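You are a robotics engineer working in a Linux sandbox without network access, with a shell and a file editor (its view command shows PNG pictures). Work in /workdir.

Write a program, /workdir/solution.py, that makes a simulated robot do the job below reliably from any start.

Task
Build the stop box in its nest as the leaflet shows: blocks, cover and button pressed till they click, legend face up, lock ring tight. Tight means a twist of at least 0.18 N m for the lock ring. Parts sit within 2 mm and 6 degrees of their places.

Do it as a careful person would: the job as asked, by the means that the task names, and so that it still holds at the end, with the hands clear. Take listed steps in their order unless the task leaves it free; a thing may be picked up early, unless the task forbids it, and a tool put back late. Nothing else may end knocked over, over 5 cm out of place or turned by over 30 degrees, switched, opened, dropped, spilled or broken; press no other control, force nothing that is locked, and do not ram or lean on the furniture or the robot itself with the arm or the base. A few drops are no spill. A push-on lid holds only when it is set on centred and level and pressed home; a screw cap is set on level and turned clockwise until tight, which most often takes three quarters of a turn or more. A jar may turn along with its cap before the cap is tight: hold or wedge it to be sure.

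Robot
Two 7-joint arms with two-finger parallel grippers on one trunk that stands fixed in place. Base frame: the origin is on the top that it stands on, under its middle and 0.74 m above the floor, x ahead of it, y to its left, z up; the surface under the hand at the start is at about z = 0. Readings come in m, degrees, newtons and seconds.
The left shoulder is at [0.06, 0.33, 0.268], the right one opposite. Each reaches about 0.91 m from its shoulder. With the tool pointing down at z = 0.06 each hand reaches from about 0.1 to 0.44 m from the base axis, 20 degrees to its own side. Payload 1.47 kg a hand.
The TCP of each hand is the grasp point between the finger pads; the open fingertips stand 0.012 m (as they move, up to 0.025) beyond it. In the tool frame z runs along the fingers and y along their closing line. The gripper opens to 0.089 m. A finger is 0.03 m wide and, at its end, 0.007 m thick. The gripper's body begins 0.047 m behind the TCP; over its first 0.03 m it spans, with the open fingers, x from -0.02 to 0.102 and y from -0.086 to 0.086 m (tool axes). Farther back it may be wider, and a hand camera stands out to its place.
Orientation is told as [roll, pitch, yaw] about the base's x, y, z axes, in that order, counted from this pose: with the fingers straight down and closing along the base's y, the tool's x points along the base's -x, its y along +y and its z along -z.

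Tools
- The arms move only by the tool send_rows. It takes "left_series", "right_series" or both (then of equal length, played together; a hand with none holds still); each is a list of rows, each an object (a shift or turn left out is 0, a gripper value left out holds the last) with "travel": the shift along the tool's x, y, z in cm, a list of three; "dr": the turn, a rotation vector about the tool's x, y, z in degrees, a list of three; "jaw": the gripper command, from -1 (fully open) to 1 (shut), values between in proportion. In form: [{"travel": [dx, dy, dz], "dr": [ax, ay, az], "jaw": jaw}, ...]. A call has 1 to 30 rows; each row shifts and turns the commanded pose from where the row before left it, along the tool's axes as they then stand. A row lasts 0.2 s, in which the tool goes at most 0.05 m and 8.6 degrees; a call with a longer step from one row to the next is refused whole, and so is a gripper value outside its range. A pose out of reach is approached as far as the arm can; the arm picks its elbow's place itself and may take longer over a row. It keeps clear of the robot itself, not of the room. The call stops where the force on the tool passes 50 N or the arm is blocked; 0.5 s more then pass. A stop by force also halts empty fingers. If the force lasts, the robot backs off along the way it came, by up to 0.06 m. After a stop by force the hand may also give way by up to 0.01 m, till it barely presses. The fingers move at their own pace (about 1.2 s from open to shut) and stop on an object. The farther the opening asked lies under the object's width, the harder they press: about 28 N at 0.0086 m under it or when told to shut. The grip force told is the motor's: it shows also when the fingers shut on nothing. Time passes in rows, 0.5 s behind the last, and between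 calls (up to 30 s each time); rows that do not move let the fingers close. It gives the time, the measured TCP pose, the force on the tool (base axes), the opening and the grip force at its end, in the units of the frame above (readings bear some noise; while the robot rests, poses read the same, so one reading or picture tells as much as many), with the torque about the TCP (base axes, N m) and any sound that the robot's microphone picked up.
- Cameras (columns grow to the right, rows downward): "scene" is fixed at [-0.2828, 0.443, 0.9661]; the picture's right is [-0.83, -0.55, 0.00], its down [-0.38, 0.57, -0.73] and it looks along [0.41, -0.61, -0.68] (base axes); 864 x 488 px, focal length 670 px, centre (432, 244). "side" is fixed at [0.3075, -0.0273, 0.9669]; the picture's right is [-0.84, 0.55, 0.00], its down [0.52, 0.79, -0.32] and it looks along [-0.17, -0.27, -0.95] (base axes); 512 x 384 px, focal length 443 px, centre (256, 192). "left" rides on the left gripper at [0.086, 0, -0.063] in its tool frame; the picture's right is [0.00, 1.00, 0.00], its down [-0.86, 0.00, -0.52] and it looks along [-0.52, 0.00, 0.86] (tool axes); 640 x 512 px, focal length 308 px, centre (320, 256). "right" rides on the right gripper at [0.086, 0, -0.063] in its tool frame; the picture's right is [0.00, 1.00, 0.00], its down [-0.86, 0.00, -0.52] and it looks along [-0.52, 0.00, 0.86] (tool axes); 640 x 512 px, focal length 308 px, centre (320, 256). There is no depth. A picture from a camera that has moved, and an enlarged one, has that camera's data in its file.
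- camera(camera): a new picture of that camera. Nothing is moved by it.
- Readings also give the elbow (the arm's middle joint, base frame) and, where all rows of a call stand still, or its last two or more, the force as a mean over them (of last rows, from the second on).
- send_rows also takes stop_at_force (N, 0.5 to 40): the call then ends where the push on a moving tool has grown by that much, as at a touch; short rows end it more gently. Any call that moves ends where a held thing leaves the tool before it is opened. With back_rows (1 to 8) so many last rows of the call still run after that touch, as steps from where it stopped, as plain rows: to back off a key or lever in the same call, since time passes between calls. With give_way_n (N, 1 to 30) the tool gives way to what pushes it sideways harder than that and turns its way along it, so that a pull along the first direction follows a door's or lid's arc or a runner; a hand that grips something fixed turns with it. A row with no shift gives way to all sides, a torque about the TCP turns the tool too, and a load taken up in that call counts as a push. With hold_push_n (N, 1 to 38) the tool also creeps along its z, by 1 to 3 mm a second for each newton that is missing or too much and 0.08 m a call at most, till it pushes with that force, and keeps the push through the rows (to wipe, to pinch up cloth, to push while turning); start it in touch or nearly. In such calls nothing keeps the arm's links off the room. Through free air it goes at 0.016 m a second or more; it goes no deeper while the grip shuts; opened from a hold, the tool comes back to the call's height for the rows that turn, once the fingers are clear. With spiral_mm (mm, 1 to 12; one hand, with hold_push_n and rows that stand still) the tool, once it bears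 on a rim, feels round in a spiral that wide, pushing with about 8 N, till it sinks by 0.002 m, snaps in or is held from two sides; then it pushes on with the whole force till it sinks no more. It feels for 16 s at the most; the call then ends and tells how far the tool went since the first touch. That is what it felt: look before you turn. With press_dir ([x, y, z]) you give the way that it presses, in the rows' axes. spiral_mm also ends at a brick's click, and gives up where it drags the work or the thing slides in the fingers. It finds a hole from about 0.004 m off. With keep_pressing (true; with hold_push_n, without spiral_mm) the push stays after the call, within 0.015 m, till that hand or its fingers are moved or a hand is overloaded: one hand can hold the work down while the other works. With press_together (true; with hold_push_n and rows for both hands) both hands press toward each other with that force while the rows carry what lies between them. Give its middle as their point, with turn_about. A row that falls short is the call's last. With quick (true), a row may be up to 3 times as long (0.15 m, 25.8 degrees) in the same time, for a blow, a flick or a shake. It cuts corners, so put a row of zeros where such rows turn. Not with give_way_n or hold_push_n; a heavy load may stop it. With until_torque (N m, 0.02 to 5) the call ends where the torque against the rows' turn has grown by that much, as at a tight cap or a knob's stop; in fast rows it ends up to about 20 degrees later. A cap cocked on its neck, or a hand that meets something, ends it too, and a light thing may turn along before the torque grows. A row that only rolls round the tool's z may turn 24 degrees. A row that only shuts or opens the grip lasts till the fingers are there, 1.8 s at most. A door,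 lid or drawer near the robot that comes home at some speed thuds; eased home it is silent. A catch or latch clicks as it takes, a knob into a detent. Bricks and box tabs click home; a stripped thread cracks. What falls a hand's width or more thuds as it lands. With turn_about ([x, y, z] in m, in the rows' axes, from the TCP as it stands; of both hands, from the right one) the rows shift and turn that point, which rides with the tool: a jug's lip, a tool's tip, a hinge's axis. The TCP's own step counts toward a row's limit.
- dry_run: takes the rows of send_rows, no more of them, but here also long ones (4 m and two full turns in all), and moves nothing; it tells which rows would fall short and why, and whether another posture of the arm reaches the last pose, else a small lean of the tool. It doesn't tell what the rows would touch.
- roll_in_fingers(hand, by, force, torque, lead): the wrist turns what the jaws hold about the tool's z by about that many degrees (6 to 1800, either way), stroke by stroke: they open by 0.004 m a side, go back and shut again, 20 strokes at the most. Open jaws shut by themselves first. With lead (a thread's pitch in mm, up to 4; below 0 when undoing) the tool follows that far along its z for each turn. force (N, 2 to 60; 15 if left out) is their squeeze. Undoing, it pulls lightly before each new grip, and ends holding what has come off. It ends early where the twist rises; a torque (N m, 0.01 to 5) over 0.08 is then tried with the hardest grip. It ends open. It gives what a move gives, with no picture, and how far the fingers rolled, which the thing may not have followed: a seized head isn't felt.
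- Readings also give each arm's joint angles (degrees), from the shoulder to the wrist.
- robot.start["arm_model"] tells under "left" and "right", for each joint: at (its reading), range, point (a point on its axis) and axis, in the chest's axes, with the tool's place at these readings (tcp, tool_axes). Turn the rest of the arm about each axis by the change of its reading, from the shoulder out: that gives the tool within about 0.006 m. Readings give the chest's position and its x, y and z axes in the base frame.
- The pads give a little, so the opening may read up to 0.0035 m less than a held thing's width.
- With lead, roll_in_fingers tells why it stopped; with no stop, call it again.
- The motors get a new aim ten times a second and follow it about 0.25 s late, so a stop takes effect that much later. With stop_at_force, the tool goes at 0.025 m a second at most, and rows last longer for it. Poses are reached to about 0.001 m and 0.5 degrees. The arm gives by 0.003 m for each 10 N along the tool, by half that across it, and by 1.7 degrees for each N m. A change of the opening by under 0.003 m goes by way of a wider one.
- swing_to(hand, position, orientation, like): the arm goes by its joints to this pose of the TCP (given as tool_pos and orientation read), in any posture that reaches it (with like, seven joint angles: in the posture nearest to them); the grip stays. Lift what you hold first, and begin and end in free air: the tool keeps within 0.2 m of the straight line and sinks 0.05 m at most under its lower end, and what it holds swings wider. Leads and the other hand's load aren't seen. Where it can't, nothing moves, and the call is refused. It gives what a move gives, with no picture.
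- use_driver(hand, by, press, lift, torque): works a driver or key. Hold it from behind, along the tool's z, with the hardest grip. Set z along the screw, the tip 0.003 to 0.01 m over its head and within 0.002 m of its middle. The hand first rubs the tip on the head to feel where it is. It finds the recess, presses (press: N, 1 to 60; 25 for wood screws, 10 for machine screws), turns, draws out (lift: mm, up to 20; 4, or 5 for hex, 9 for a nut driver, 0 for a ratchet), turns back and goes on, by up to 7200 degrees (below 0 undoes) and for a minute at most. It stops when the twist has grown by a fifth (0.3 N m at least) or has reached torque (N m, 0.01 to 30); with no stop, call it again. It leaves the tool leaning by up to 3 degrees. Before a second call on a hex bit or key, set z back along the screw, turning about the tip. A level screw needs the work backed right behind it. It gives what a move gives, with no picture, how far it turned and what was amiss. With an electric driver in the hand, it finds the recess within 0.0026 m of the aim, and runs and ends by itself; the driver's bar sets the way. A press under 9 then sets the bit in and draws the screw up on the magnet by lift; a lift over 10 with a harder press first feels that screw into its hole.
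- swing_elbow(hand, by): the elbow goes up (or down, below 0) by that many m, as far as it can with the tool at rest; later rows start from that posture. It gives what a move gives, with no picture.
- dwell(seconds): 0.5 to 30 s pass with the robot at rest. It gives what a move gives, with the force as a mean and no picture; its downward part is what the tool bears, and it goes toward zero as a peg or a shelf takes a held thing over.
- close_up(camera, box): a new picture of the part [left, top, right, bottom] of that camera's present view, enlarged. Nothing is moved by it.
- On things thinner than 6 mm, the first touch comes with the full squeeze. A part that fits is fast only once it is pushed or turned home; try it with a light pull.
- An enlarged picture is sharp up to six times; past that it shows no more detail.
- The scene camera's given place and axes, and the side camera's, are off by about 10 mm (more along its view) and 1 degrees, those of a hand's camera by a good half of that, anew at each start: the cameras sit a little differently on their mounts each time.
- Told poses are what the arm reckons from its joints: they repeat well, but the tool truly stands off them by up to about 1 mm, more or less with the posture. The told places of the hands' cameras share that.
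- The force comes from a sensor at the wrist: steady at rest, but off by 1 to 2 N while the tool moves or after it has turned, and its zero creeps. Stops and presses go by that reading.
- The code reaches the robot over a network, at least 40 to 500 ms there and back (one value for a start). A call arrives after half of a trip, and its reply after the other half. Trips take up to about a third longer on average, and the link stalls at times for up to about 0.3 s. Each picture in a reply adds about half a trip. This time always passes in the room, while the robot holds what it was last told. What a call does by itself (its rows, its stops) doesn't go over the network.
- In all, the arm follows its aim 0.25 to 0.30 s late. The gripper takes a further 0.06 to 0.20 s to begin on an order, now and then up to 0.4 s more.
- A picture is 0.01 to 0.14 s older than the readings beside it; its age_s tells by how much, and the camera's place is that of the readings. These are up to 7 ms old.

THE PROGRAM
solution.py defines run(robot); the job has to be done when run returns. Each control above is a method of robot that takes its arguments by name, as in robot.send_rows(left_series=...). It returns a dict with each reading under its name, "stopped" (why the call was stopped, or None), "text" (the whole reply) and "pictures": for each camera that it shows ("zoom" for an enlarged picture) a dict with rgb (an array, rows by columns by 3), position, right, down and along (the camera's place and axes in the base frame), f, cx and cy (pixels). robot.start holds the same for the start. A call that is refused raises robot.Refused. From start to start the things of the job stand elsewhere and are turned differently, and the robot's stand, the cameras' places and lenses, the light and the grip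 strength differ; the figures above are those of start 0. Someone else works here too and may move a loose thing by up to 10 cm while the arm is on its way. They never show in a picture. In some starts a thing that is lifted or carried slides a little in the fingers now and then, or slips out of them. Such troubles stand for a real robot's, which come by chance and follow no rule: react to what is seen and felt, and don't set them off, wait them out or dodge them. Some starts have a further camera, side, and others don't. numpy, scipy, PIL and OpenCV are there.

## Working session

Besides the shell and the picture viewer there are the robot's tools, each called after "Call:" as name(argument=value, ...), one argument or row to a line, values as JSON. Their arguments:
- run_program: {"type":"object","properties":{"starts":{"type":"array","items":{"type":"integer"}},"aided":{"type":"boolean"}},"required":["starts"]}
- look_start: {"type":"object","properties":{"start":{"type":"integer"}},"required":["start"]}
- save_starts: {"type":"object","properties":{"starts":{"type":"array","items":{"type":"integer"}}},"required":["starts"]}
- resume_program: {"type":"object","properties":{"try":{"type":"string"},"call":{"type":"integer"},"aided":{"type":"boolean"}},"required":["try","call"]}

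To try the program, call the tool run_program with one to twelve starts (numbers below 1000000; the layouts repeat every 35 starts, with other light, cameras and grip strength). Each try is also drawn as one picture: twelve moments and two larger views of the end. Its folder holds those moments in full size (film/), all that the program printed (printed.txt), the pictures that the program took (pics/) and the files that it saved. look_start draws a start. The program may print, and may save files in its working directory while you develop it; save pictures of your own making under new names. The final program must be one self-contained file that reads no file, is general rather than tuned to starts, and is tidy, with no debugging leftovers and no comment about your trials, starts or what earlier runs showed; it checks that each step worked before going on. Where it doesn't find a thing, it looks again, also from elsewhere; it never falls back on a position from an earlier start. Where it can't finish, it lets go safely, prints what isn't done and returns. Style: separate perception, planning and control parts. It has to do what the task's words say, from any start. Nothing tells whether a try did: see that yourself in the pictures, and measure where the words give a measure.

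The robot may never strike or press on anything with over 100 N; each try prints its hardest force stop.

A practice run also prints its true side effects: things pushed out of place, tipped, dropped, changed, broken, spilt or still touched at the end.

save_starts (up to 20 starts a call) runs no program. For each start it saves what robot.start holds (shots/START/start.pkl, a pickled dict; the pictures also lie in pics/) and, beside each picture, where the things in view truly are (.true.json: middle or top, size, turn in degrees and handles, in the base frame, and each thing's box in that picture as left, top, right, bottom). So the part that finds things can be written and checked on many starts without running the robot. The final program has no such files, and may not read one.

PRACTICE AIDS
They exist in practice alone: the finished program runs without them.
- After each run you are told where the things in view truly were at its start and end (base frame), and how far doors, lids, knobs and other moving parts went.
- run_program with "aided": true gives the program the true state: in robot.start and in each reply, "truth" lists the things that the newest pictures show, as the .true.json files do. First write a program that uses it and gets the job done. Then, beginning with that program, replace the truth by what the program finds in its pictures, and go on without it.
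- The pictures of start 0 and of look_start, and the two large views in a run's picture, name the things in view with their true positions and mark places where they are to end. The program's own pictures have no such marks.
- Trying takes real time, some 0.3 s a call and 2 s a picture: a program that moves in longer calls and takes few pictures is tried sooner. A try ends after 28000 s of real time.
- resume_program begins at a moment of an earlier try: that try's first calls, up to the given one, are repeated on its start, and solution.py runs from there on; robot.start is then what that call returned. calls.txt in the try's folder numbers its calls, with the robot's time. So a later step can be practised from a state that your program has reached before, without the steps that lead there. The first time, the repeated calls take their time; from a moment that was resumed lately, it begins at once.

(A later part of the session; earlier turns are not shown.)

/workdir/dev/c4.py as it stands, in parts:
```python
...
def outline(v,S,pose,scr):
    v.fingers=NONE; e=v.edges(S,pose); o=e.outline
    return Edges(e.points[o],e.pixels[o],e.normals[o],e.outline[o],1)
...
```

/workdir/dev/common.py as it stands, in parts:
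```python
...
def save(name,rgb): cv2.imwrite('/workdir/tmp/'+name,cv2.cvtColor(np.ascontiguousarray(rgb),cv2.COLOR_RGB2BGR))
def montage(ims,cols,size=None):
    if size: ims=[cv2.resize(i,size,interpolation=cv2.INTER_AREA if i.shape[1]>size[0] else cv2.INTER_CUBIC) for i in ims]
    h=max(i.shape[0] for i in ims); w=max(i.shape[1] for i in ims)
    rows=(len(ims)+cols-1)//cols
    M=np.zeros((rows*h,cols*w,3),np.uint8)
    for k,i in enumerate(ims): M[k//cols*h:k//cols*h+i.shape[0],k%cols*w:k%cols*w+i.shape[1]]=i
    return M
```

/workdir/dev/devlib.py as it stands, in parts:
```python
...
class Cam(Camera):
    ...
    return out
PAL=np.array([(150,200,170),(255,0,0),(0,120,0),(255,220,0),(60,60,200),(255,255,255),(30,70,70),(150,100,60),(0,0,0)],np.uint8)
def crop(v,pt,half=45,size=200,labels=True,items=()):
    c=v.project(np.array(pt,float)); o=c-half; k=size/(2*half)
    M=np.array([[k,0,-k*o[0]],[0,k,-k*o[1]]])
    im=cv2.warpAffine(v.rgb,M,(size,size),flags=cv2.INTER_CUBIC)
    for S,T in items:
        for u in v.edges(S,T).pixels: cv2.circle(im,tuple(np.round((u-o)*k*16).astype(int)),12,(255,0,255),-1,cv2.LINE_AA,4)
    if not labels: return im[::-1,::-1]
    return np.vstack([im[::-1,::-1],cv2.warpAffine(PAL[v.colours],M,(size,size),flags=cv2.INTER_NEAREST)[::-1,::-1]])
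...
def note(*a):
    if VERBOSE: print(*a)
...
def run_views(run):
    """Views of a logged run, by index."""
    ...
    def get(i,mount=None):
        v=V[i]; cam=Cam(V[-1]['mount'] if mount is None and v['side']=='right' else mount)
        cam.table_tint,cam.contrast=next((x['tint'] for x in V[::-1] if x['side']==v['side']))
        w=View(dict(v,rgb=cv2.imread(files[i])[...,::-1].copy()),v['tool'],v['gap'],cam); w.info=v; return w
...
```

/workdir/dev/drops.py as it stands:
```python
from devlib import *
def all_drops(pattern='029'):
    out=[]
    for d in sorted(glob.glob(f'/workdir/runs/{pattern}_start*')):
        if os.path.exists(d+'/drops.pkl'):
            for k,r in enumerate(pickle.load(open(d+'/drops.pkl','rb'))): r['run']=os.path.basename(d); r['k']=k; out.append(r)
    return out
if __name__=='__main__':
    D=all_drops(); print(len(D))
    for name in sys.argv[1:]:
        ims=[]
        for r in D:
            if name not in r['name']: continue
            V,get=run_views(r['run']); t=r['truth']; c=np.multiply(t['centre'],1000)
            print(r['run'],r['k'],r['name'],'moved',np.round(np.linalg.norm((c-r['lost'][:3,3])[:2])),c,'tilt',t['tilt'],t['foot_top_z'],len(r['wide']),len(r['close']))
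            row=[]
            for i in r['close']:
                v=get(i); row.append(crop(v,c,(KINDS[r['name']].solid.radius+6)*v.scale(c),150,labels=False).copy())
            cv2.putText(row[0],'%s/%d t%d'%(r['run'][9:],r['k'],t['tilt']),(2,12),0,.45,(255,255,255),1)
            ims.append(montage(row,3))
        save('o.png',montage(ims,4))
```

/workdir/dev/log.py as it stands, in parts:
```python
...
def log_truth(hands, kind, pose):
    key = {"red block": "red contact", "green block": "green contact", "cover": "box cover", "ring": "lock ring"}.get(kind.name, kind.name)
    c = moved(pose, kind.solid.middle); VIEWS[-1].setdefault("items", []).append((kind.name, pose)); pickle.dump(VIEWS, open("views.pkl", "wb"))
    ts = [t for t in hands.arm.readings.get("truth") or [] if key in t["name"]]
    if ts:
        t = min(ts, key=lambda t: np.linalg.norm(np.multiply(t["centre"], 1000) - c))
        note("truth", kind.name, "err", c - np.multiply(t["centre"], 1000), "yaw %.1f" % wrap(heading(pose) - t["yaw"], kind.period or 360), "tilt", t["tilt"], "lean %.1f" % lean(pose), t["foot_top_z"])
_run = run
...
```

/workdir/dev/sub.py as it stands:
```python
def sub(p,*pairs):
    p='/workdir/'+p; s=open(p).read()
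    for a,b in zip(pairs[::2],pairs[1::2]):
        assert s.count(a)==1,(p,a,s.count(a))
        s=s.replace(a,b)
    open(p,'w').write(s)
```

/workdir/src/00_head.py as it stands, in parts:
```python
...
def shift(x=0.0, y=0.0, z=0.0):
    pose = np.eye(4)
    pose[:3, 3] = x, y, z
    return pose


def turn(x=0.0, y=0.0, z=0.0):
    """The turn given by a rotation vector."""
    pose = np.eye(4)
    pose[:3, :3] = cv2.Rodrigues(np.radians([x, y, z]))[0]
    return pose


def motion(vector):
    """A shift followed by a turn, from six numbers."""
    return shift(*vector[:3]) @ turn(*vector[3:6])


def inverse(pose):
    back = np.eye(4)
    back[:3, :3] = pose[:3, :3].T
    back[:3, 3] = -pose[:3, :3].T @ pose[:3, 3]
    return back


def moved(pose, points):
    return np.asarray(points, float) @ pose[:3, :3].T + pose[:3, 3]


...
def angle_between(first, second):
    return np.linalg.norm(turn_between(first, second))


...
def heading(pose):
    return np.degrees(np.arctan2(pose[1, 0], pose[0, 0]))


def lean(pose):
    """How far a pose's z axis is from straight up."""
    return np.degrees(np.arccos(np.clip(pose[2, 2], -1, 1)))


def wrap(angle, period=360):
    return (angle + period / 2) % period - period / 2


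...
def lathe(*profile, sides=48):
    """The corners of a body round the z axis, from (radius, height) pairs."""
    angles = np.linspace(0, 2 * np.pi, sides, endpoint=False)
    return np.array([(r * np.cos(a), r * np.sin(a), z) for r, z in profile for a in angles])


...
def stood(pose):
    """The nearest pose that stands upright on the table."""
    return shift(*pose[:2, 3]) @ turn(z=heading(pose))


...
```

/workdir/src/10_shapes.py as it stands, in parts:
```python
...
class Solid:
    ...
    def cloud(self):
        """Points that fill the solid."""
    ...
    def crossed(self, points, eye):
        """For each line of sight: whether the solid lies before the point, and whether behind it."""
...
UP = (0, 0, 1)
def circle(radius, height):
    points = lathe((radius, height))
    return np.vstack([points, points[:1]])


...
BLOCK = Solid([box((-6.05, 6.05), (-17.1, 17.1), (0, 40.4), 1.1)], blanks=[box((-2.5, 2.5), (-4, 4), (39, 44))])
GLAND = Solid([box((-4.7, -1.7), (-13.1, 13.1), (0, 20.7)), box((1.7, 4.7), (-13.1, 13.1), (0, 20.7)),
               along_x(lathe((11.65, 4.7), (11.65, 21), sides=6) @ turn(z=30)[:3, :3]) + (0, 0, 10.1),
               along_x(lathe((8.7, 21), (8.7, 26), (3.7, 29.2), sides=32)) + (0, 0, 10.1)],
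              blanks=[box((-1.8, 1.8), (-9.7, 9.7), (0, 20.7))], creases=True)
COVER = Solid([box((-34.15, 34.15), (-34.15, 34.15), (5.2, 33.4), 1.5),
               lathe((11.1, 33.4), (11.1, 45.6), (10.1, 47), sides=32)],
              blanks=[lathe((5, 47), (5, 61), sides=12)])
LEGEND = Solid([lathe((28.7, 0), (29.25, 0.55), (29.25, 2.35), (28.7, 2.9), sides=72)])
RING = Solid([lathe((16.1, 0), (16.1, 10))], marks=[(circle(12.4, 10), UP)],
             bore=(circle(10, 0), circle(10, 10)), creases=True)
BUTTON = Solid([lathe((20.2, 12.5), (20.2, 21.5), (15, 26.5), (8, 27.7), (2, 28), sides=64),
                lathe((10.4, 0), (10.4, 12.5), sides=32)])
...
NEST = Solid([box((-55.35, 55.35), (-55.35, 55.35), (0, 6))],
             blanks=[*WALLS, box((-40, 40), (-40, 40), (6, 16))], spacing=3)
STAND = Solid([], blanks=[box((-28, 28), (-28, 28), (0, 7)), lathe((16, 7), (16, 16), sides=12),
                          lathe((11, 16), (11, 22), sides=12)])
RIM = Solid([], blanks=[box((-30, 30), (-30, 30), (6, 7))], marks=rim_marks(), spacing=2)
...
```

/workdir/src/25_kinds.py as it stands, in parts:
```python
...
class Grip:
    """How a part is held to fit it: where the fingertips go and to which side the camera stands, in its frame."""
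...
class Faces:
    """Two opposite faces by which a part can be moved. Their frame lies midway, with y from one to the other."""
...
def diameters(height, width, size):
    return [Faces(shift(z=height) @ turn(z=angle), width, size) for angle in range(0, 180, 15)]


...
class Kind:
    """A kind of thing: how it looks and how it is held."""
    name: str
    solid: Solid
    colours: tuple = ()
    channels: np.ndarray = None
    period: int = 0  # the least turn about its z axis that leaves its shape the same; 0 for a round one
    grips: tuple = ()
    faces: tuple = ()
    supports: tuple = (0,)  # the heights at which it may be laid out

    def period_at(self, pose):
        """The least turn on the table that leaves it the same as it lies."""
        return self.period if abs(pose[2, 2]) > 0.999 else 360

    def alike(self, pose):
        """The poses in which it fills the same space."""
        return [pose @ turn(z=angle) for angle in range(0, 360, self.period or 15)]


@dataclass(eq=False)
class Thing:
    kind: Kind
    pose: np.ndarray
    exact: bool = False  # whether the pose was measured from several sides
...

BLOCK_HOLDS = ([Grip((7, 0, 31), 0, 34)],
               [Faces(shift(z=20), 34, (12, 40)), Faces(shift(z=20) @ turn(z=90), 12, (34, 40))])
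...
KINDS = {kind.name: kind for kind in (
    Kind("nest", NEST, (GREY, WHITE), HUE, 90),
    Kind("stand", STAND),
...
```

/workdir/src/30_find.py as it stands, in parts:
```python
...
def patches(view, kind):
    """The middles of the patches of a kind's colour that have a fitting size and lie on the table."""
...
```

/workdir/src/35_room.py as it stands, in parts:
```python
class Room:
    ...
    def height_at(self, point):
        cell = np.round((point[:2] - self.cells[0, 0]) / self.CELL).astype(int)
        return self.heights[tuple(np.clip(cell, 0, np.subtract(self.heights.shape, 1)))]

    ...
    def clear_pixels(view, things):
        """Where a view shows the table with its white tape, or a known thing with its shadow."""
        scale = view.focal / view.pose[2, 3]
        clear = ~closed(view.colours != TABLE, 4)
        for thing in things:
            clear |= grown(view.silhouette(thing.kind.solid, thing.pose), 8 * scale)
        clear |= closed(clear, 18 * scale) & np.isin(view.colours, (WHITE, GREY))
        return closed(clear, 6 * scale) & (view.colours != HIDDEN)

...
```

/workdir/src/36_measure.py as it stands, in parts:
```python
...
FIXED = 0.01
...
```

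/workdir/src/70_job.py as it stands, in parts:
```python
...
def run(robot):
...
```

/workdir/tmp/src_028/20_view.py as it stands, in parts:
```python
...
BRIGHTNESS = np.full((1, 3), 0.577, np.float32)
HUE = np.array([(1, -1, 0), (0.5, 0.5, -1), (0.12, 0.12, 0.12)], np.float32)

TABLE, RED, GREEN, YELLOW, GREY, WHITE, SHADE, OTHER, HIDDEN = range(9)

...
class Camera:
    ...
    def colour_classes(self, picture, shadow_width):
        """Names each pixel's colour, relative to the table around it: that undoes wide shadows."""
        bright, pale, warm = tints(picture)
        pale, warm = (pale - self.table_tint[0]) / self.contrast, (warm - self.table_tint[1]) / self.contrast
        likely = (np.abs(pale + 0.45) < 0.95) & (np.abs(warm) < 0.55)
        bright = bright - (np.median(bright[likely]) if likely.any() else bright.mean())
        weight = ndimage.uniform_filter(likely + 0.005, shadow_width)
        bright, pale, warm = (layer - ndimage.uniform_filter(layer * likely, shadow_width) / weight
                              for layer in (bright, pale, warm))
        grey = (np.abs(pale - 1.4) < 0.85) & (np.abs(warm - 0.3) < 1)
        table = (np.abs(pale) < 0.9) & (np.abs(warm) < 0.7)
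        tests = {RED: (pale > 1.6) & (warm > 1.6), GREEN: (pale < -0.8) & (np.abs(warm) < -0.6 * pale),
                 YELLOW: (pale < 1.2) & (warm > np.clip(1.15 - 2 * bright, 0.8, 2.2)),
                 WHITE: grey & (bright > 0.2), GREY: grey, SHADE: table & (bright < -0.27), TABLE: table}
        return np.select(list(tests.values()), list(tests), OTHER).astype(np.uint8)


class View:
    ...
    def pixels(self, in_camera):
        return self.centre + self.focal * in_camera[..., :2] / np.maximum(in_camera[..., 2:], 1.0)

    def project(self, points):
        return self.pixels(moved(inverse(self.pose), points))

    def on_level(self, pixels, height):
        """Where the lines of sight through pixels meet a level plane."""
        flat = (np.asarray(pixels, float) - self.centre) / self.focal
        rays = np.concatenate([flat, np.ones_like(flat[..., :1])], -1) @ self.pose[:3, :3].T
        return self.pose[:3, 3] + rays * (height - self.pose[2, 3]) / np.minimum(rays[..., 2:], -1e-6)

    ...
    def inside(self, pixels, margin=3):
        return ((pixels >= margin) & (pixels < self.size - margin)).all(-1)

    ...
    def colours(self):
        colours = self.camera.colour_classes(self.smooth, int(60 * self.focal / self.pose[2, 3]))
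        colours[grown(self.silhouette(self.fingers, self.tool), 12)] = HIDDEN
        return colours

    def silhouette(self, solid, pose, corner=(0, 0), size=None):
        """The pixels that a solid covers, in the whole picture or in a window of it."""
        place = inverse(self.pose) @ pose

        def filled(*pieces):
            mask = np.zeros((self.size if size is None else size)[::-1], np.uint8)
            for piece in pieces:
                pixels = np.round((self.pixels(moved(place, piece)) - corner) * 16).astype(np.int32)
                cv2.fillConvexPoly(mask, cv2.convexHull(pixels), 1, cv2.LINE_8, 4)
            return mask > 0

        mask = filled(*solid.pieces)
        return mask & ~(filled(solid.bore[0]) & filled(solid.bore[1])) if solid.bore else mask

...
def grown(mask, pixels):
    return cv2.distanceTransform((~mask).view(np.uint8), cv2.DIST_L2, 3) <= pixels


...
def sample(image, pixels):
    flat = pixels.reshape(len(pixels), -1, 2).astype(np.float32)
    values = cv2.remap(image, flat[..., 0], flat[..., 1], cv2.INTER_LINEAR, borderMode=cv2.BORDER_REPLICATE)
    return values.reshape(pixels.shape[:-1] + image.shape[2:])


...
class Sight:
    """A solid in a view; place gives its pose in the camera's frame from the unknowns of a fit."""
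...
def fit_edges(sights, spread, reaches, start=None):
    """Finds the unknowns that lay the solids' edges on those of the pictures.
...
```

View /workdir/tmp/o.png

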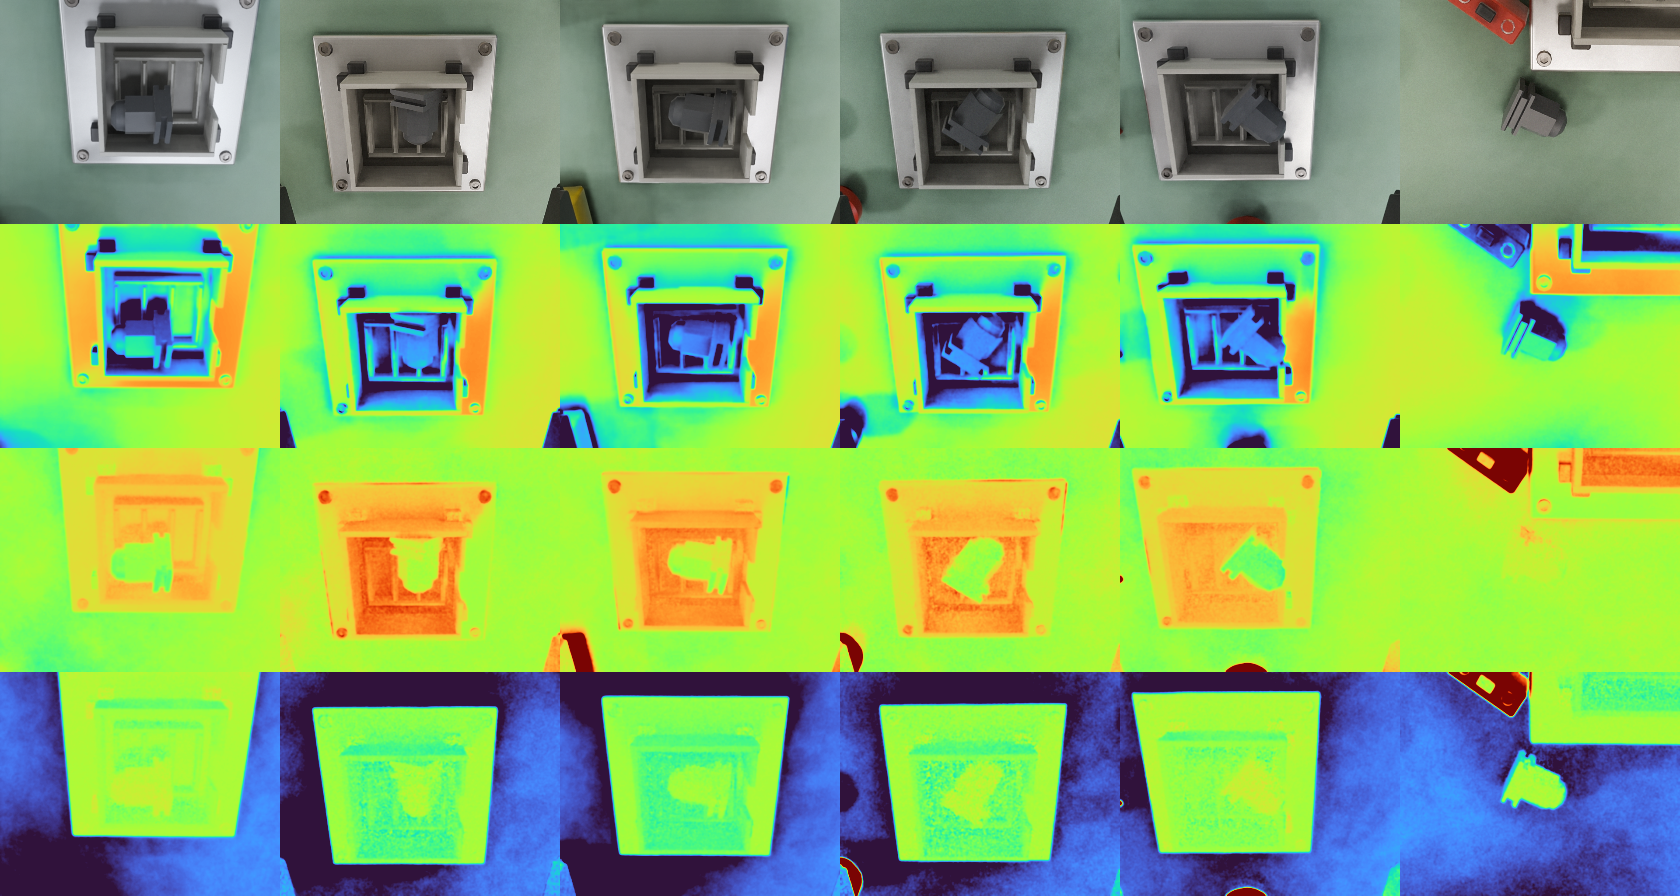

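```bash
cd /workdir && cat > src/37_locate.py <<'E'
# ======================================================================================
# Perception: parts that have fallen or been moved, and may lie any way up
# ======================================================================================

def evidence(view, kind, known):
    """The pixels that have a kind's colour but belong to no known thing, and those that speak against it."""
    covered, taken = np.zeros((2, *view.colours.shape), bool)
    for thing in known:
        if view.inside(view.project(thing.middle), -200):
            shape = grown(view.silhouette(thing.kind.solid, thing.pose), 2.5 * view.scale(thing.middle))
            covered |= shape
            if thing.kind.colours == kind.colours or thing.kind.name == "stand" and DARK in kind.colours:
                taken |= shape
    own = np.isin(view.colours, kind.colours) & ~taken & (view.colours != SHADE) & ~(covered & (view.colours == GREY))
    unsure = covered | np.isin(view.colours, (SHADE, DARK))
    return own, np.where(own | (view.colours == HIDDEN), 0, np.where(unsure, 0.4, 1))


def strays(views, kind, known, room):
    """Points at which two or more views show a patch of a kind's colour, the likeliest first."""
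    masks, found = [evidence(view, kind, known)[0] for view in views], []
    fills = [ndimage.uniform_filter(mask * np.float32(1), max(3, int(kind.solid.radius * view.focal / view.pose[2, 3])))
             for view, mask in zip(views, masks)]
    for view, mask in zip(views, masks):
        _, _, boxes, middles = cv2.connectedComponentsWithStats(ndimage.binary_opening(mask).view(np.uint8))
        for (_, _, width, height, area), pixel in zip(boxes[1:], middles[1:]):
            points = np.array([view.on_level(pixel, level) for level in range(3, 110, 4)])
            across = 2 * kind.solid.radius * view.scale(points[0])
            if 0.25 < max(width, height) / across < 2 and area > max(0.025 * across ** 2, 15):
                agreed = sum((sample(fill, other.project(points)[None])[0] * other.inside(other.project(points))
                              for other, fill in zip(views, fills) if other is not view), np.zeros(len(points)))
                point, walled = points[agreed.argmax()], room.height_at(points[agreed.argmax()]) > 0
                if agreed.max() > 0.1 and not (walled and point[2] > 35):
                    found.append((agreed.max() * (0.1 if walled else 1) * min(area / across ** 2, 0.25), point))
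    return [point for _, point in sorted(found, key=lambda pair: -pair[0])]


class Cutout:
    """A small copy of the evidence that a view gives round a point."""
    RADIUS, SIZE = 22, 80

    def __init__(self, view, kind, point, known):
        self.view, self.kind = view, kind
        self.zoom = self.RADIUS / (view.scale(point) * kind.solid.radius)
        self.corner = view.project(point) * self.zoom - self.SIZE / 2
        self.own, self.against = (
            cv2.warpAffine(ndimage.uniform_filter(layer.astype(np.float32), 3), np.c_[self.zoom * np.eye(2), -self.corner],
                           (self.SIZE, self.SIZE)) for layer in evidence(view, kind, known))
        grid, middle = np.mgrid[:self.SIZE, :self.SIZE][::-1].T.swapaxes(0, 1), np.full(2, self.SIZE / 2)
        for _ in range(6):
            near = self.own * (np.linalg.norm(grid - middle, axis=2) < 1.2 * self.RADIUS)
            middle = (np.tensordot(near, grid) + middle) / (near.sum() + 1)
        self.own, self.middle = near, (middle + self.corner) / self.zoom

    def overlap(self, pose):
        shape = self.view.silhouette(self.kind.solid, pose, self.corner, self.own.shape, self.zoom)
        return self.own[shape].sum() / (self.own.sum() + self.against[shape].sum() + 20)


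def crossing(cutouts, near):
    """The point nearest to the lines of sight through the middles of the patches."""
    weights, target = 0.01 * np.eye(3), 0.01 * np.asarray(near)
    for cutout in cutouts:
        eye = cutout.view.pose[:3, 3]
        ray = cutout.view.on_level(cutout.middle, 0) - eye
        across = np.eye(3) - np.outer(ray, ray) / (ray @ ray)
        weights, target = weights + across, target + across @ eye
    return np.linalg.solve(weights, target)


def attitudes(kind):
    """Turns that bring a shape into every attitude, about 16 degrees apart."""
    for index in range(160 if kind.flip is None else 80):
        leant = turn(z=137.5 * index) @ turn(y=np.degrees(np.arccos(1 - (index + 0.5) / 80)))
        yield from (leant @ turn(z=spin) for spin in range(0, kind.period or 1, 15))


def outline_poses(views, kind, point, known):
    """The few poses whose silhouettes agree best with the views, and a function that rates a pose by that."""
    for _ in range(2):
        cutouts = [Cutout(view, kind, point, known) for view in views]
        point = crossing(cutouts, point)
    centre = shift(*kind.solid.cloud[len(kind.solid.corners):].mean(0))

    def rate(pose):
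        return np.mean([cutout.overlap(pose) for cutout in cutouts])

    def climb(pose):
        best = rate(pose)
        for step in (3, 1.5, 0.7):
            for move in np.tile(np.vstack([np.eye(6), -np.eye(6)]) * step * (1, 1, 1, 3, 3, 3), (3, 1)):
                nearby = pose @ centre @ motion(move) @ inverse(centre)
                score = rate(nearby)
                best, pose = (score, nearby) if score > best else (best, pose)
        return pose

    starts = []
    for pose in sorted((shift(*point) @ turned @ inverse(centre) for turned in attitudes(kind)), key=rate, reverse=True):
        if len(starts) < 8 and not any(kind.turn_between(pose, other) < 25 for other in starts):
            starts.append(pose)
    return sorted(map(climb, starts), key=rate, reverse=True)[:4], rate


def fit_freely(views, kind, pose, screens):
    """Fits a thing to the edges of several views, free in all directions; returns their share and the pose."""
    frame = pose @ shift(*kind.solid.middle)

    def place(values):
        return frame @ motion(values) @ shift(*-kind.solid.middle)

    sights = [Sight(view, kind.solid, lambda values, back=inverse(view.pose): back @ place(values), kind.channels,
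                    screens, slack=0.3) for view in views]
    values, shares = fit_edges(sights, (2, 2, 2, 6, 6, 6 if kind.period else FIXED), (2.5, 2, 1.5, 1, 0.7))
    return np.mean(shares), place(values)


def marks_seen(views, kind, poses):
    """For each pose, how much darker than their surroundings the views are where its dark marks would show."""
    points, normals, width = kind.marks
    totals = np.zeros(len(poses))
    for view in views:
        scale, light = view.scale(poses[0][:3, 3]), np.log(view.smooth.max(2) + 8)
        darkness = ndimage.maximum_filter(ndimage.black_tophat(light, int(1.5 * width * scale) + 3), int(scale) + 1)
        for index, pose in enumerate(poses):
            eye = moved(inverse(pose), view.pose[:3, 3])
            sight = (eye - points) / np.linalg.norm(eye - points, axis=1, keepdims=True)
            seen = ((sight * normals).sum(1) > 0.2) & ~kind.solid.crossed(points, eye)[0]
            dark = sample(darkness, view.project(moved(pose, points))[None])[0]
            totals[index] += np.mean(seen * (np.minimum(dark, 0.4) - 0.15))
    return totals / len(views)


def locate(views, kind, point, known, guesses=()):
    """The part that several close views show at about a point, or None."""
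    if len(views) < 2:
        return None
    poses, rate = outline_poses(views, kind, point, known)
    hiding, options = [(thing.kind.solid, thing.pose) for thing in known], []
    for pose in [*poses, *guesses]:
        for side in [pose] if kind.flip is None else [pose, pose @ kind.flip]:
            share, fitted = fit_freely(views, kind, side, hiding)
            turned = [fitted @ turn(z=angle) for angle in range(0, 360, 3 if kind.name == "legend" else 360)]
            marks = marks_seen(views, kind, turned) if kind.marks else np.array([0.05 * fitted[2, 2]])
            sunk = max(-1.5 - moved(fitted, kind.solid.corners)[:, 2].min(), 0)
            options.append((share + rate(fitted) + 3 * marks.max() - 0.05 * sunk, share, turned[marks.argmax()]))
            note("   option %.2f share %.2f iou %.2f marks %.3f sunk %.1f lean %.0f" % (options[-1][0], share, rate(fitted), marks.max(), sunk, lean(fitted)))  #D
    score, share, pose = max(options, key=lambda option: option[0])
    note("locate", kind.name, "%.2f %.2f" % (score, share), moved(pose, kind.solid.middle), "lean %.1f" % lean(pose))  #D
    if score < 0.9 or share < 0.35:
        return None
    return Thing(kind, stood(pose)) if lean(pose) < 4 and abs(pose[2, 3]) < 2.5 else Thing(kind, pose, exact=True)


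E
cd dev; python3 - <<'E'
from sub import sub
sub('src/20_view.py','TABLE, RED, GREEN, YELLOW, GREY, WHITE, SHADE, OTHER, HIDDEN = range(9)','TABLE, RED, GREEN, YELLOW, GREY, WHITE, SHADE, OTHER, HIDDEN, DARK = range(10)',
'''WHITE: grey & (bright > 0.2), GREY: grey, SHADE''','''WHITE: grey & (bright > 0.2), DARK: grey & (bright < -0.15) & (warm < 0.33), GREY: grey,
                 SHADE''',
'corner=(0, 0), size=None):','corner=(0, 0), size=None, zoom=1.0):',
'np.round((self.pixels(moved(place, piece)) - corner) * 16)','np.round((self.pixels(moved(place, piece)) * zoom - corner) * 16)')
sub('src/35_room.py','(WHITE, GREY))','(WHITE, GREY, DARK))')
sub('src/10_shapes.py','(28.7, 2.9), sides=72)])','(28.7, 2.9), sides=72)],\n               bore=(circle(11.3, 0), circle(11.3, 2.9)))',
"marks=[(circle(12.4, 10), UP)],","marks=[(circle(12.4, 10), UP), (circle(12.4, 0), (0, 0, -1))],")
sub('src/25_kinds.py','Kind("nest", NEST, (GREY, WHITE), HUE, 90)','Kind("nest", NEST, (WHITE, GREY, DARK), HUE, 90)',
'''    supports: tuple = (0,)  # the heights at which it may be laid out
''','''    flip: np.ndarray = None  # a half turn that leaves its outline about the same
    marks: tuple = ()  # points that look dark and tell its sides apart, the ways they face, and the marks' width
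    supports: tuple = (0,)  # the heights at which it may be laid out
''',
'''        return [pose @ turn(z=angle) for angle in range(0, 360, self.period or 15)]
''','''        return [pose @ turn(z=angle) for angle in range(0, 360, self.period or 15)]

    def turn_between(self, first, second):
        """The angle between two poses, leaving out turns that do not change its outline."""
        others = [second] if self.flip is None else [second, second @ self.flip]
        return min(angle_between(first, pose) for other in others for pose in self.alike(other))
''')
s=open('/workdir/src/25_kinds.py').read()
s=s[:s.index('BLOCK_HOLDS =')]+'''def flip_at(height):
    return shift(z=2 * height) @ turn(x=180)


def spots(xs, ys, z, facing=UP):
    points = np.array([(x, y, z) for x in xs for y in ys], float)
    return points, np.tile(facing, (len(points), 1))


def round_spots(radius, height):
    points = lathe((radius, height), sides=16)
    return points, points * (1, 1, 0) / radius + (0, 0, 0.3)


def marks(width, *groups):
    return *(np.vstack(column) for column in zip(*groups)), width


BLOCK_TRAITS = dict(
    grips=[Grip((7, 0, 31), 0, 34)],
    faces=[Faces(shift(z=20), 34, (12, 40)), Faces(shift(z=20) @ turn(z=90), 12, (34, 40))],
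    flip=flip_at(20.2),
    marks=marks(6, spots((-1, 1), (-2, 2), 44), spots([2.5], (-2, 0, 2), 42.3, (1, 0, 0)),
                spots([-2.5], (-2, 0, 2), 42.3, (-1, 0, 0))))
KINDS = {kind.name: kind for kind in (
    Kind("nest", NEST, (WHITE, GREY, DARK), HUE, 90),
    Kind("stand", STAND),
    Kind("rim", RIM, channels=BRIGHTNESS),
    Kind("red block", BLOCK, (RED,), HUE, 180, **BLOCK_TRAITS),
    Kind("green block", BLOCK, (GREEN,), HUE, 180, **BLOCK_TRAITS),
    Kind("gland", GLAND, (GREY, DARK, SHADE), BRIGHTNESS, 360,
         grips=[Grip((21.5, 0, 3.5), side, 23.1) for side in (180, 0)],
         faces=[Faces(shift(z=10.3), 26, (9, 20)), Faces(shift(8, 0, 10.3) @ turn(x=90), 20.5, (25, 11)),
                Faces(shift(12.2, 0, 10.1) @ turn(z=90), 33.8, (7, 7))],
         flip=flip_at(10.25), marks=marks(1.5, spots((-1.9, 1.9), range(-8, 9, 2), 0, (0, 0, -1)))),
    Kind("cover", COVER, (YELLOW,), HUE, 90,
         grips=[Grip((0, 0, 14), 0, 68)], faces=[Faces(shift(z=20) @ turn(z=angle), 68, (40, 26)) for angle in (0, 90)],
         flip=flip_at(19.3), marks=marks(24, round_spots(11.1, 41))),
    Kind("legend", LEGEND, (YELLOW,), HUE, 0,
         grips=[Grip((0, 0, -1.5), 0, 58)], faces=diameters(1.5, 58, (6, 3)), flip=flip_at(1.45), supports=(16, 0),
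         marks=marks(1.5, spots(range(-15, 16, 2), (20.5, 22), 2.9), spots(range(-9, 10, 2), (-21.5, -18.5), 2.9))),
    Kind("ring", RING, (GREY, DARK, SHADE), BRIGHTNESS, 0,
         grips=[Grip((0, 0, 3), 0, 32.8)], faces=diameters(5, 32.8, (5, 10)), flip=flip_at(5)),
    Kind("button", BUTTON, (RED,), HUE, 0, grips=[Grip((0, 0, 10), 0, 39.6)], faces=diameters(17, 39.6, (5, 9))))}


'''
open('/workdir/src/25_kinds.py','w').write(s)
sub('dev/devlib.py','(150,100,60),(0,0,0)]','(150,100,60),(0,0,0),(120,0,120)]')
E
cat > l1.py <<'E'
from drops import *
import devlib, time
from multiprocessing import Pool
class R0(Room):
    def __init__(s,h): s.cells=np.moveaxis(np.mgrid[-160:800:8,-880:600:8],0,-1).astype(float); s.heights=h
def one(run):
    D=[r for r in all_drops(run.split('_')[0]) if r['run']==run]; V,get=run_views(run); found=[]; out=[]
    for r in D:
        kind=KINDS[r['name']]; c=np.multiply(r['truth']['centre'],1000)
        if WANT and not any(w in r['name'] for w in WANT): found.append(Thing(kind,shift(*c-kind.solid.middle))); continue
        known=[Thing(KINDS[n],T) for n,T in r['fixed']+r['loose']]+found
        t0=time.time(); pts=strays([get(i) for i in r['wide']],kind,known,R0(r['heights']))
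        rank=next((k for k,p in enumerate(pts) if np.linalg.norm(p-c)<20),None)
        point=pts[rank] if rank is not None else r['point']; t1=time.time()
        views=[get(i) for i in r['close']]; notes=[]; devlib.note=lambda *a: notes.append(' '.join(map(str,a)))
        th=locate(views,kind,point,known); t2=time.time()
        line='%s/%d %s stray %s/%d d%.0f | %s'%(run[9:],r['k'],r['name'],rank,len(pts),np.linalg.norm(point-c),notes[-1].split('[')[0][-10:])
        if th: line+='err %s lean %.0f/%d'%((th.middle-c).round(1),lean(th.pose),r['truth']['tilt'])+(' yaw %.0f'%wrap(heading(th.pose)-r['truth']['yaw'],kind.period or 360) if r['truth']['tilt']<5 and kind.name not in('ring','button') else '')+(' BAD' if abs(lean(th.pose)-r['truth']['tilt'])>6 else '')
        else: line+='NONE'
        line+=' %.0fs'%(t2-t1)
        if VERB: line+='\n'+'\n'.join(notes[:-1])
        found.append(th or Thing(kind,shift(*c-kind.solid.middle)))
        row=[crop(v,c,(kind.solid.radius+6)*v.scale(c),150,False,[(kind.solid,th.pose)] if th else []).copy() for v in views]
        cv2.putText(row[0],'%s/%d'%(run[9:],r['k']),(2,12),0,.45,(255,255,255),1)
        out.append((r['name'].split()[-1],line,montage(row,3)))
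    return out
WANT=[a for a in sys.argv[2:] if a!='-v']; VERB='-v' in sys.argv
if __name__=='__main__':
    R=sorted(sum(Pool(2).map(one,sorted({r['run'] for r in all_drops(sys.argv[1])}),1),[]),key=lambda o:o[0])
    for o in R: print(o[1])
    save('o.png',montage([o[2] for o in R],4))
E
OMP_NUM_THREADS=1 python3 l1.py 029
```

```text
0/1 green block stray 0/2 d12 | 2.08 1.00 err [0.8 0.1 0.3] lean 90/90 2s
0/3 red block stray 0/2 d3 | 2.12 0.97 err [ 0.5 -0.3  0.1] lean 90/90 2s
0/7 red block stray 0/2 d3 | 2.08 0.83 err [ 4.7 -1.1 -1. ] lean 90/90 2s
2/0 green block stray 0/2 d7 | 2.10 0.95 err [-0.4  0.  -0. ] lean 90/90 2s
2/2 red block stray 0/2 d3 | 2.06 0.93 err [-0.2  0.1  0.2] lean 90/90 2s
2/5 red block stray 1/4 d4 | 2.26 1.00 err [-0.6 -0.4 -0. ] lean 0/0 yaw -0 2s
21/1 green block stray 0/2 d2 | 2.15 0.99 err [ 3.8 -0.7  1.3] lean 78/101 BAD 2s
21/3 red block stray 0/2 d3 | 2.23 0.95 err [ 1.2 -0.5  0. ] lean 0/0 yaw 1 2s
21/6 red block stray 0/2 d14 | 1.94 1.00 err [ 2.8 -0.9  0.6] lean 90/90 2s
24/0 green block stray 0/2 d4 | 2.33 0.98 err [-0.7 -0.3  0.4] lean 66/66 2s
24/2 red block stray 0/2 d5 | 1.90 1.00 err [-0.1 -0.6  1. ] lean 162/162 2s
24/6 red block stray 0/2 d9 | 2.27 1.00 err [-0.5 -0.3 -0.9] lean 90/90 1s
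29/1 green block stray 0/2 d13 | 2.19 0.95 err [ 0.5  0.  -0.8] lean 90/90 2s
29/3 red block stray 0/2 d3 | 2.14 1.00 err [-0.2 -0.6 -0.4] lean 89/90 2s
29/7 red block stray 0/2 d3 | 2.29 1.00 err [ 0.  -0.1  0. ] lean 0/0 yaw -0 2s
4/1 green block stray 0/2 d3 | 2.25 0.99 err [0.2 0.4 0.2] lean 90/90 2s
4/3 red block stray 0/2 d2 | 2.28 1.00 err [-0.1 -0.   0. ] lean 0/0 yaw -0 2s
4/7 red block stray 0/2 d3 | 2.29 1.00 err [0.4 0.  0. ] lean 0/0 yaw -0 2s
7/1 green block stray 0/2 d7 | 2.16 0.99 err [-1.  -0.8 -0.1] lean 91/90 2s
7/3 red block stray 0/2 d4 | 2.28 1.00 err [-0.3 -0.5  0. ] lean 0/0 yaw -1 2s
7/7 red block stray 0/2 d4 | 2.23 0.99 err [-0.2 -0.4 -0.2] lean 89/90 2s
9/1 green block stray 0/2 d3 | 2.08 0.83 err [-0.   0.2 -0.2] lean 89/90 2s
9/3 red block stray 0/2 d2 | 2.25 0.98 err [-1.2 -0.4  0. ] lean 0/0 yaw 0 2s
9/6 red block stray 0/2 d6 | 2.05 1.00 err [-0.5  0.1 -0.5] lean 90/90 2s
0/4 button stray 0/2 d8 | 1.71 0.89 err [ 0.8  0.1 -6.7] lean 2/180 BAD 1s
21/4 button stray 0/2 d9 | 1.65 0.75 err [ 0.2 -1.4  0.5] lean 88/90 1s
24/3 button stray 0/2 d13 | 1.55 0.76 err [-0.6 -0.4 -0.8] lean 179/180 1s
29/4 button stray None/0 d5 | 1.69 0.94 err [ 0.   0.4 -8. ] lean 1/180 BAD 1s
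4/4 button stray 0/2 d4 | 1.88 0.89 err [ 0.1 -0.5  1. ] lean 56/53 1s
7/4 button stray 0/2 d3 | 1.75 0.96 err [-1.4  0.2 -7.1] lean 1/180 BAD 1s
9/4 button stray None/0 d5 | 1.65 0.91 err [-0.  -0.1 -7.9] lean 3/180 BAD 1s
0/2 cover stray None/2 d2 | 2.22 0.96 err [-0.2 -1.2  2.1] lean 0/0 yaw 0 2s
2/1 cover stray 0/3 d16 | 2.13 0.89 err [-0.7  0.2  2.1] lean 0/0 yaw -0 2s
21/2 cover stray 1/2 d3 | 1.74 0.82 err [-0.3  2.9 -2.8] lean 137/137 2s
24/1 cover stray 0/3 d16 | 2.14 0.92 err [-0.1 -0.2  2.1] lean 0/0 yaw -0 2s
29/2 cover stray 0/2 d16 | 2.16 0.92 err [-0.4  0.6  2.1] lean 0/0 yaw 0 2s
4/2 cover stray 0/4 d19 | 1.78 0.75 err [ 1.7  1.9 -2.5] lean 135/137 2s
7/2 cover stray 0/3 d16 | 2.22 0.98 err [-1.6  0.   2.1] lean 0/0 yaw -0 2s
9/2 cover stray 1/2 d16 | 2.23 1.00 err [-1.1  0.8  2.1] lean 0/0 yaw 0 2s
0/0 gland stray 0/5 d7 | 1.71 0.78 err [ 0.2 -1.   0.7] lean 60/60 3s
21/0 gland stray 0/7 d3 | 1.62 0.60 err [0.2 0.4 0.2] lean 178/60 BAD 3s
29/0 gland stray 0/7 d3 | 1.29 0.42 err [-0.4 -0.2 -1.2] lean 18/59 BAD 3s
4/0 gland stray 0/11 d4 | 1.70 0.80 err [ 0.6 -0.2  0.7] lean 0/0 yaw -1 3s
7/0 gland stray 0/7 d6 | 1.42 0.54 err [-2.1 -1.4  2. ] lean 9/0 yaw 1 BAD 3s
9/0 gland stray 0/8 d6 | 2.45 0.80 err [-0.2  0.4 -1. ] lean 178/178 3s
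0/6 legend stray 1/2 d3 | 2.32 0.94 err [ 0.8  0.3 -0.6] lean 0/0 yaw -1 2s
2/4 legend stray 0/2 d2 | 1.92 0.95 err [ 0.3 -0.1  0.9] lean 90/90 2s
21/5 legend stray 1/2 d2 | 2.46 1.00 err [ 0.3  0.7 -0.6] lean 0/0 yaw 0 2s
24/5 legend stray 0/4 d2 | 2.16 0.75 err [-0.2 -0.1 -0.6] lean 0/0 yaw 1 2s
29/6 legend stray 1/2 d3 | 2.35 1.00 err [-0.1  0.1 -0.6] lean 0/0 yaw 1 2s
4/6 legend stray 0/4 d2 | 2.36 1.00 err [-0.  -0.2 -0.6] lean 0/0 yaw -0 2s
7/6 legend stray 1/2 d2 | 2.42 1.00 err [-0.7 -0.8 -0.6] lean 0/0 yaw 0 2s
0/5 ring stray 4/28 d19 | 1.84 0.92 err [ 0.7 -0.2  0. ] lean 0/0 1s
2/3 ring stray 3/13 d2 | 1.76 0.88 err [ 0.3  0.  -0. ] lean 0/0 1s
24/4 ring stray 4/24 d2 | 1.73 0.89 err [-0.3 -0.3 -0.1] lean 90/90 1s
29/5 ring stray 1/14 d17 | 1.83 0.93 err [ 0.2 -0.3 -0. ] lean 0/0 1s
4/5 ring stray 18/32 d16 | 1.83 0.97 err [0.  0.4 0. ] lean 0/0 1s
7/5 ring stray 4/12 d18 | 1.83 0.93 err [-1.3 -1.1  0. ] lean 0/0 1s
9/5 ring stray 1/16 d10 | 1.78 0.88 err [0.6 0.6 0. ] lean 0/180 BAD 1s
```

```bash
cd /workdir/dev && python3 - <<'E'
from drops import *
from l1 import R0
D=[r for r in all_drops() if r['name']=='ring']; ims=[]
for r in D[:6]:
    V,get=run_views(r['run']); c=np.multiply(r['truth']['centre'],1000); kind=KINDS['ring']
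    known=[Thing(KINDS[n],T) for n,T in r['fixed']+r['loose']]
    vs=[get(i) for i in r['wide']]; pts=strays(vs,kind,known,R0(r['heights']))
    v=vs[0]; im=v.rgb.copy(); lab=PAL[v.colours].copy()
    for k,p in enumerate(pts[:8]): cv2.putText(im,str(k),tuple(v.project(p).astype(int)),0,.9,(255,0,255),2)
    ims+=[im,lab]
save('o.png',montage(ims,4,(440,352)))
E
```

```text
(no output)
```

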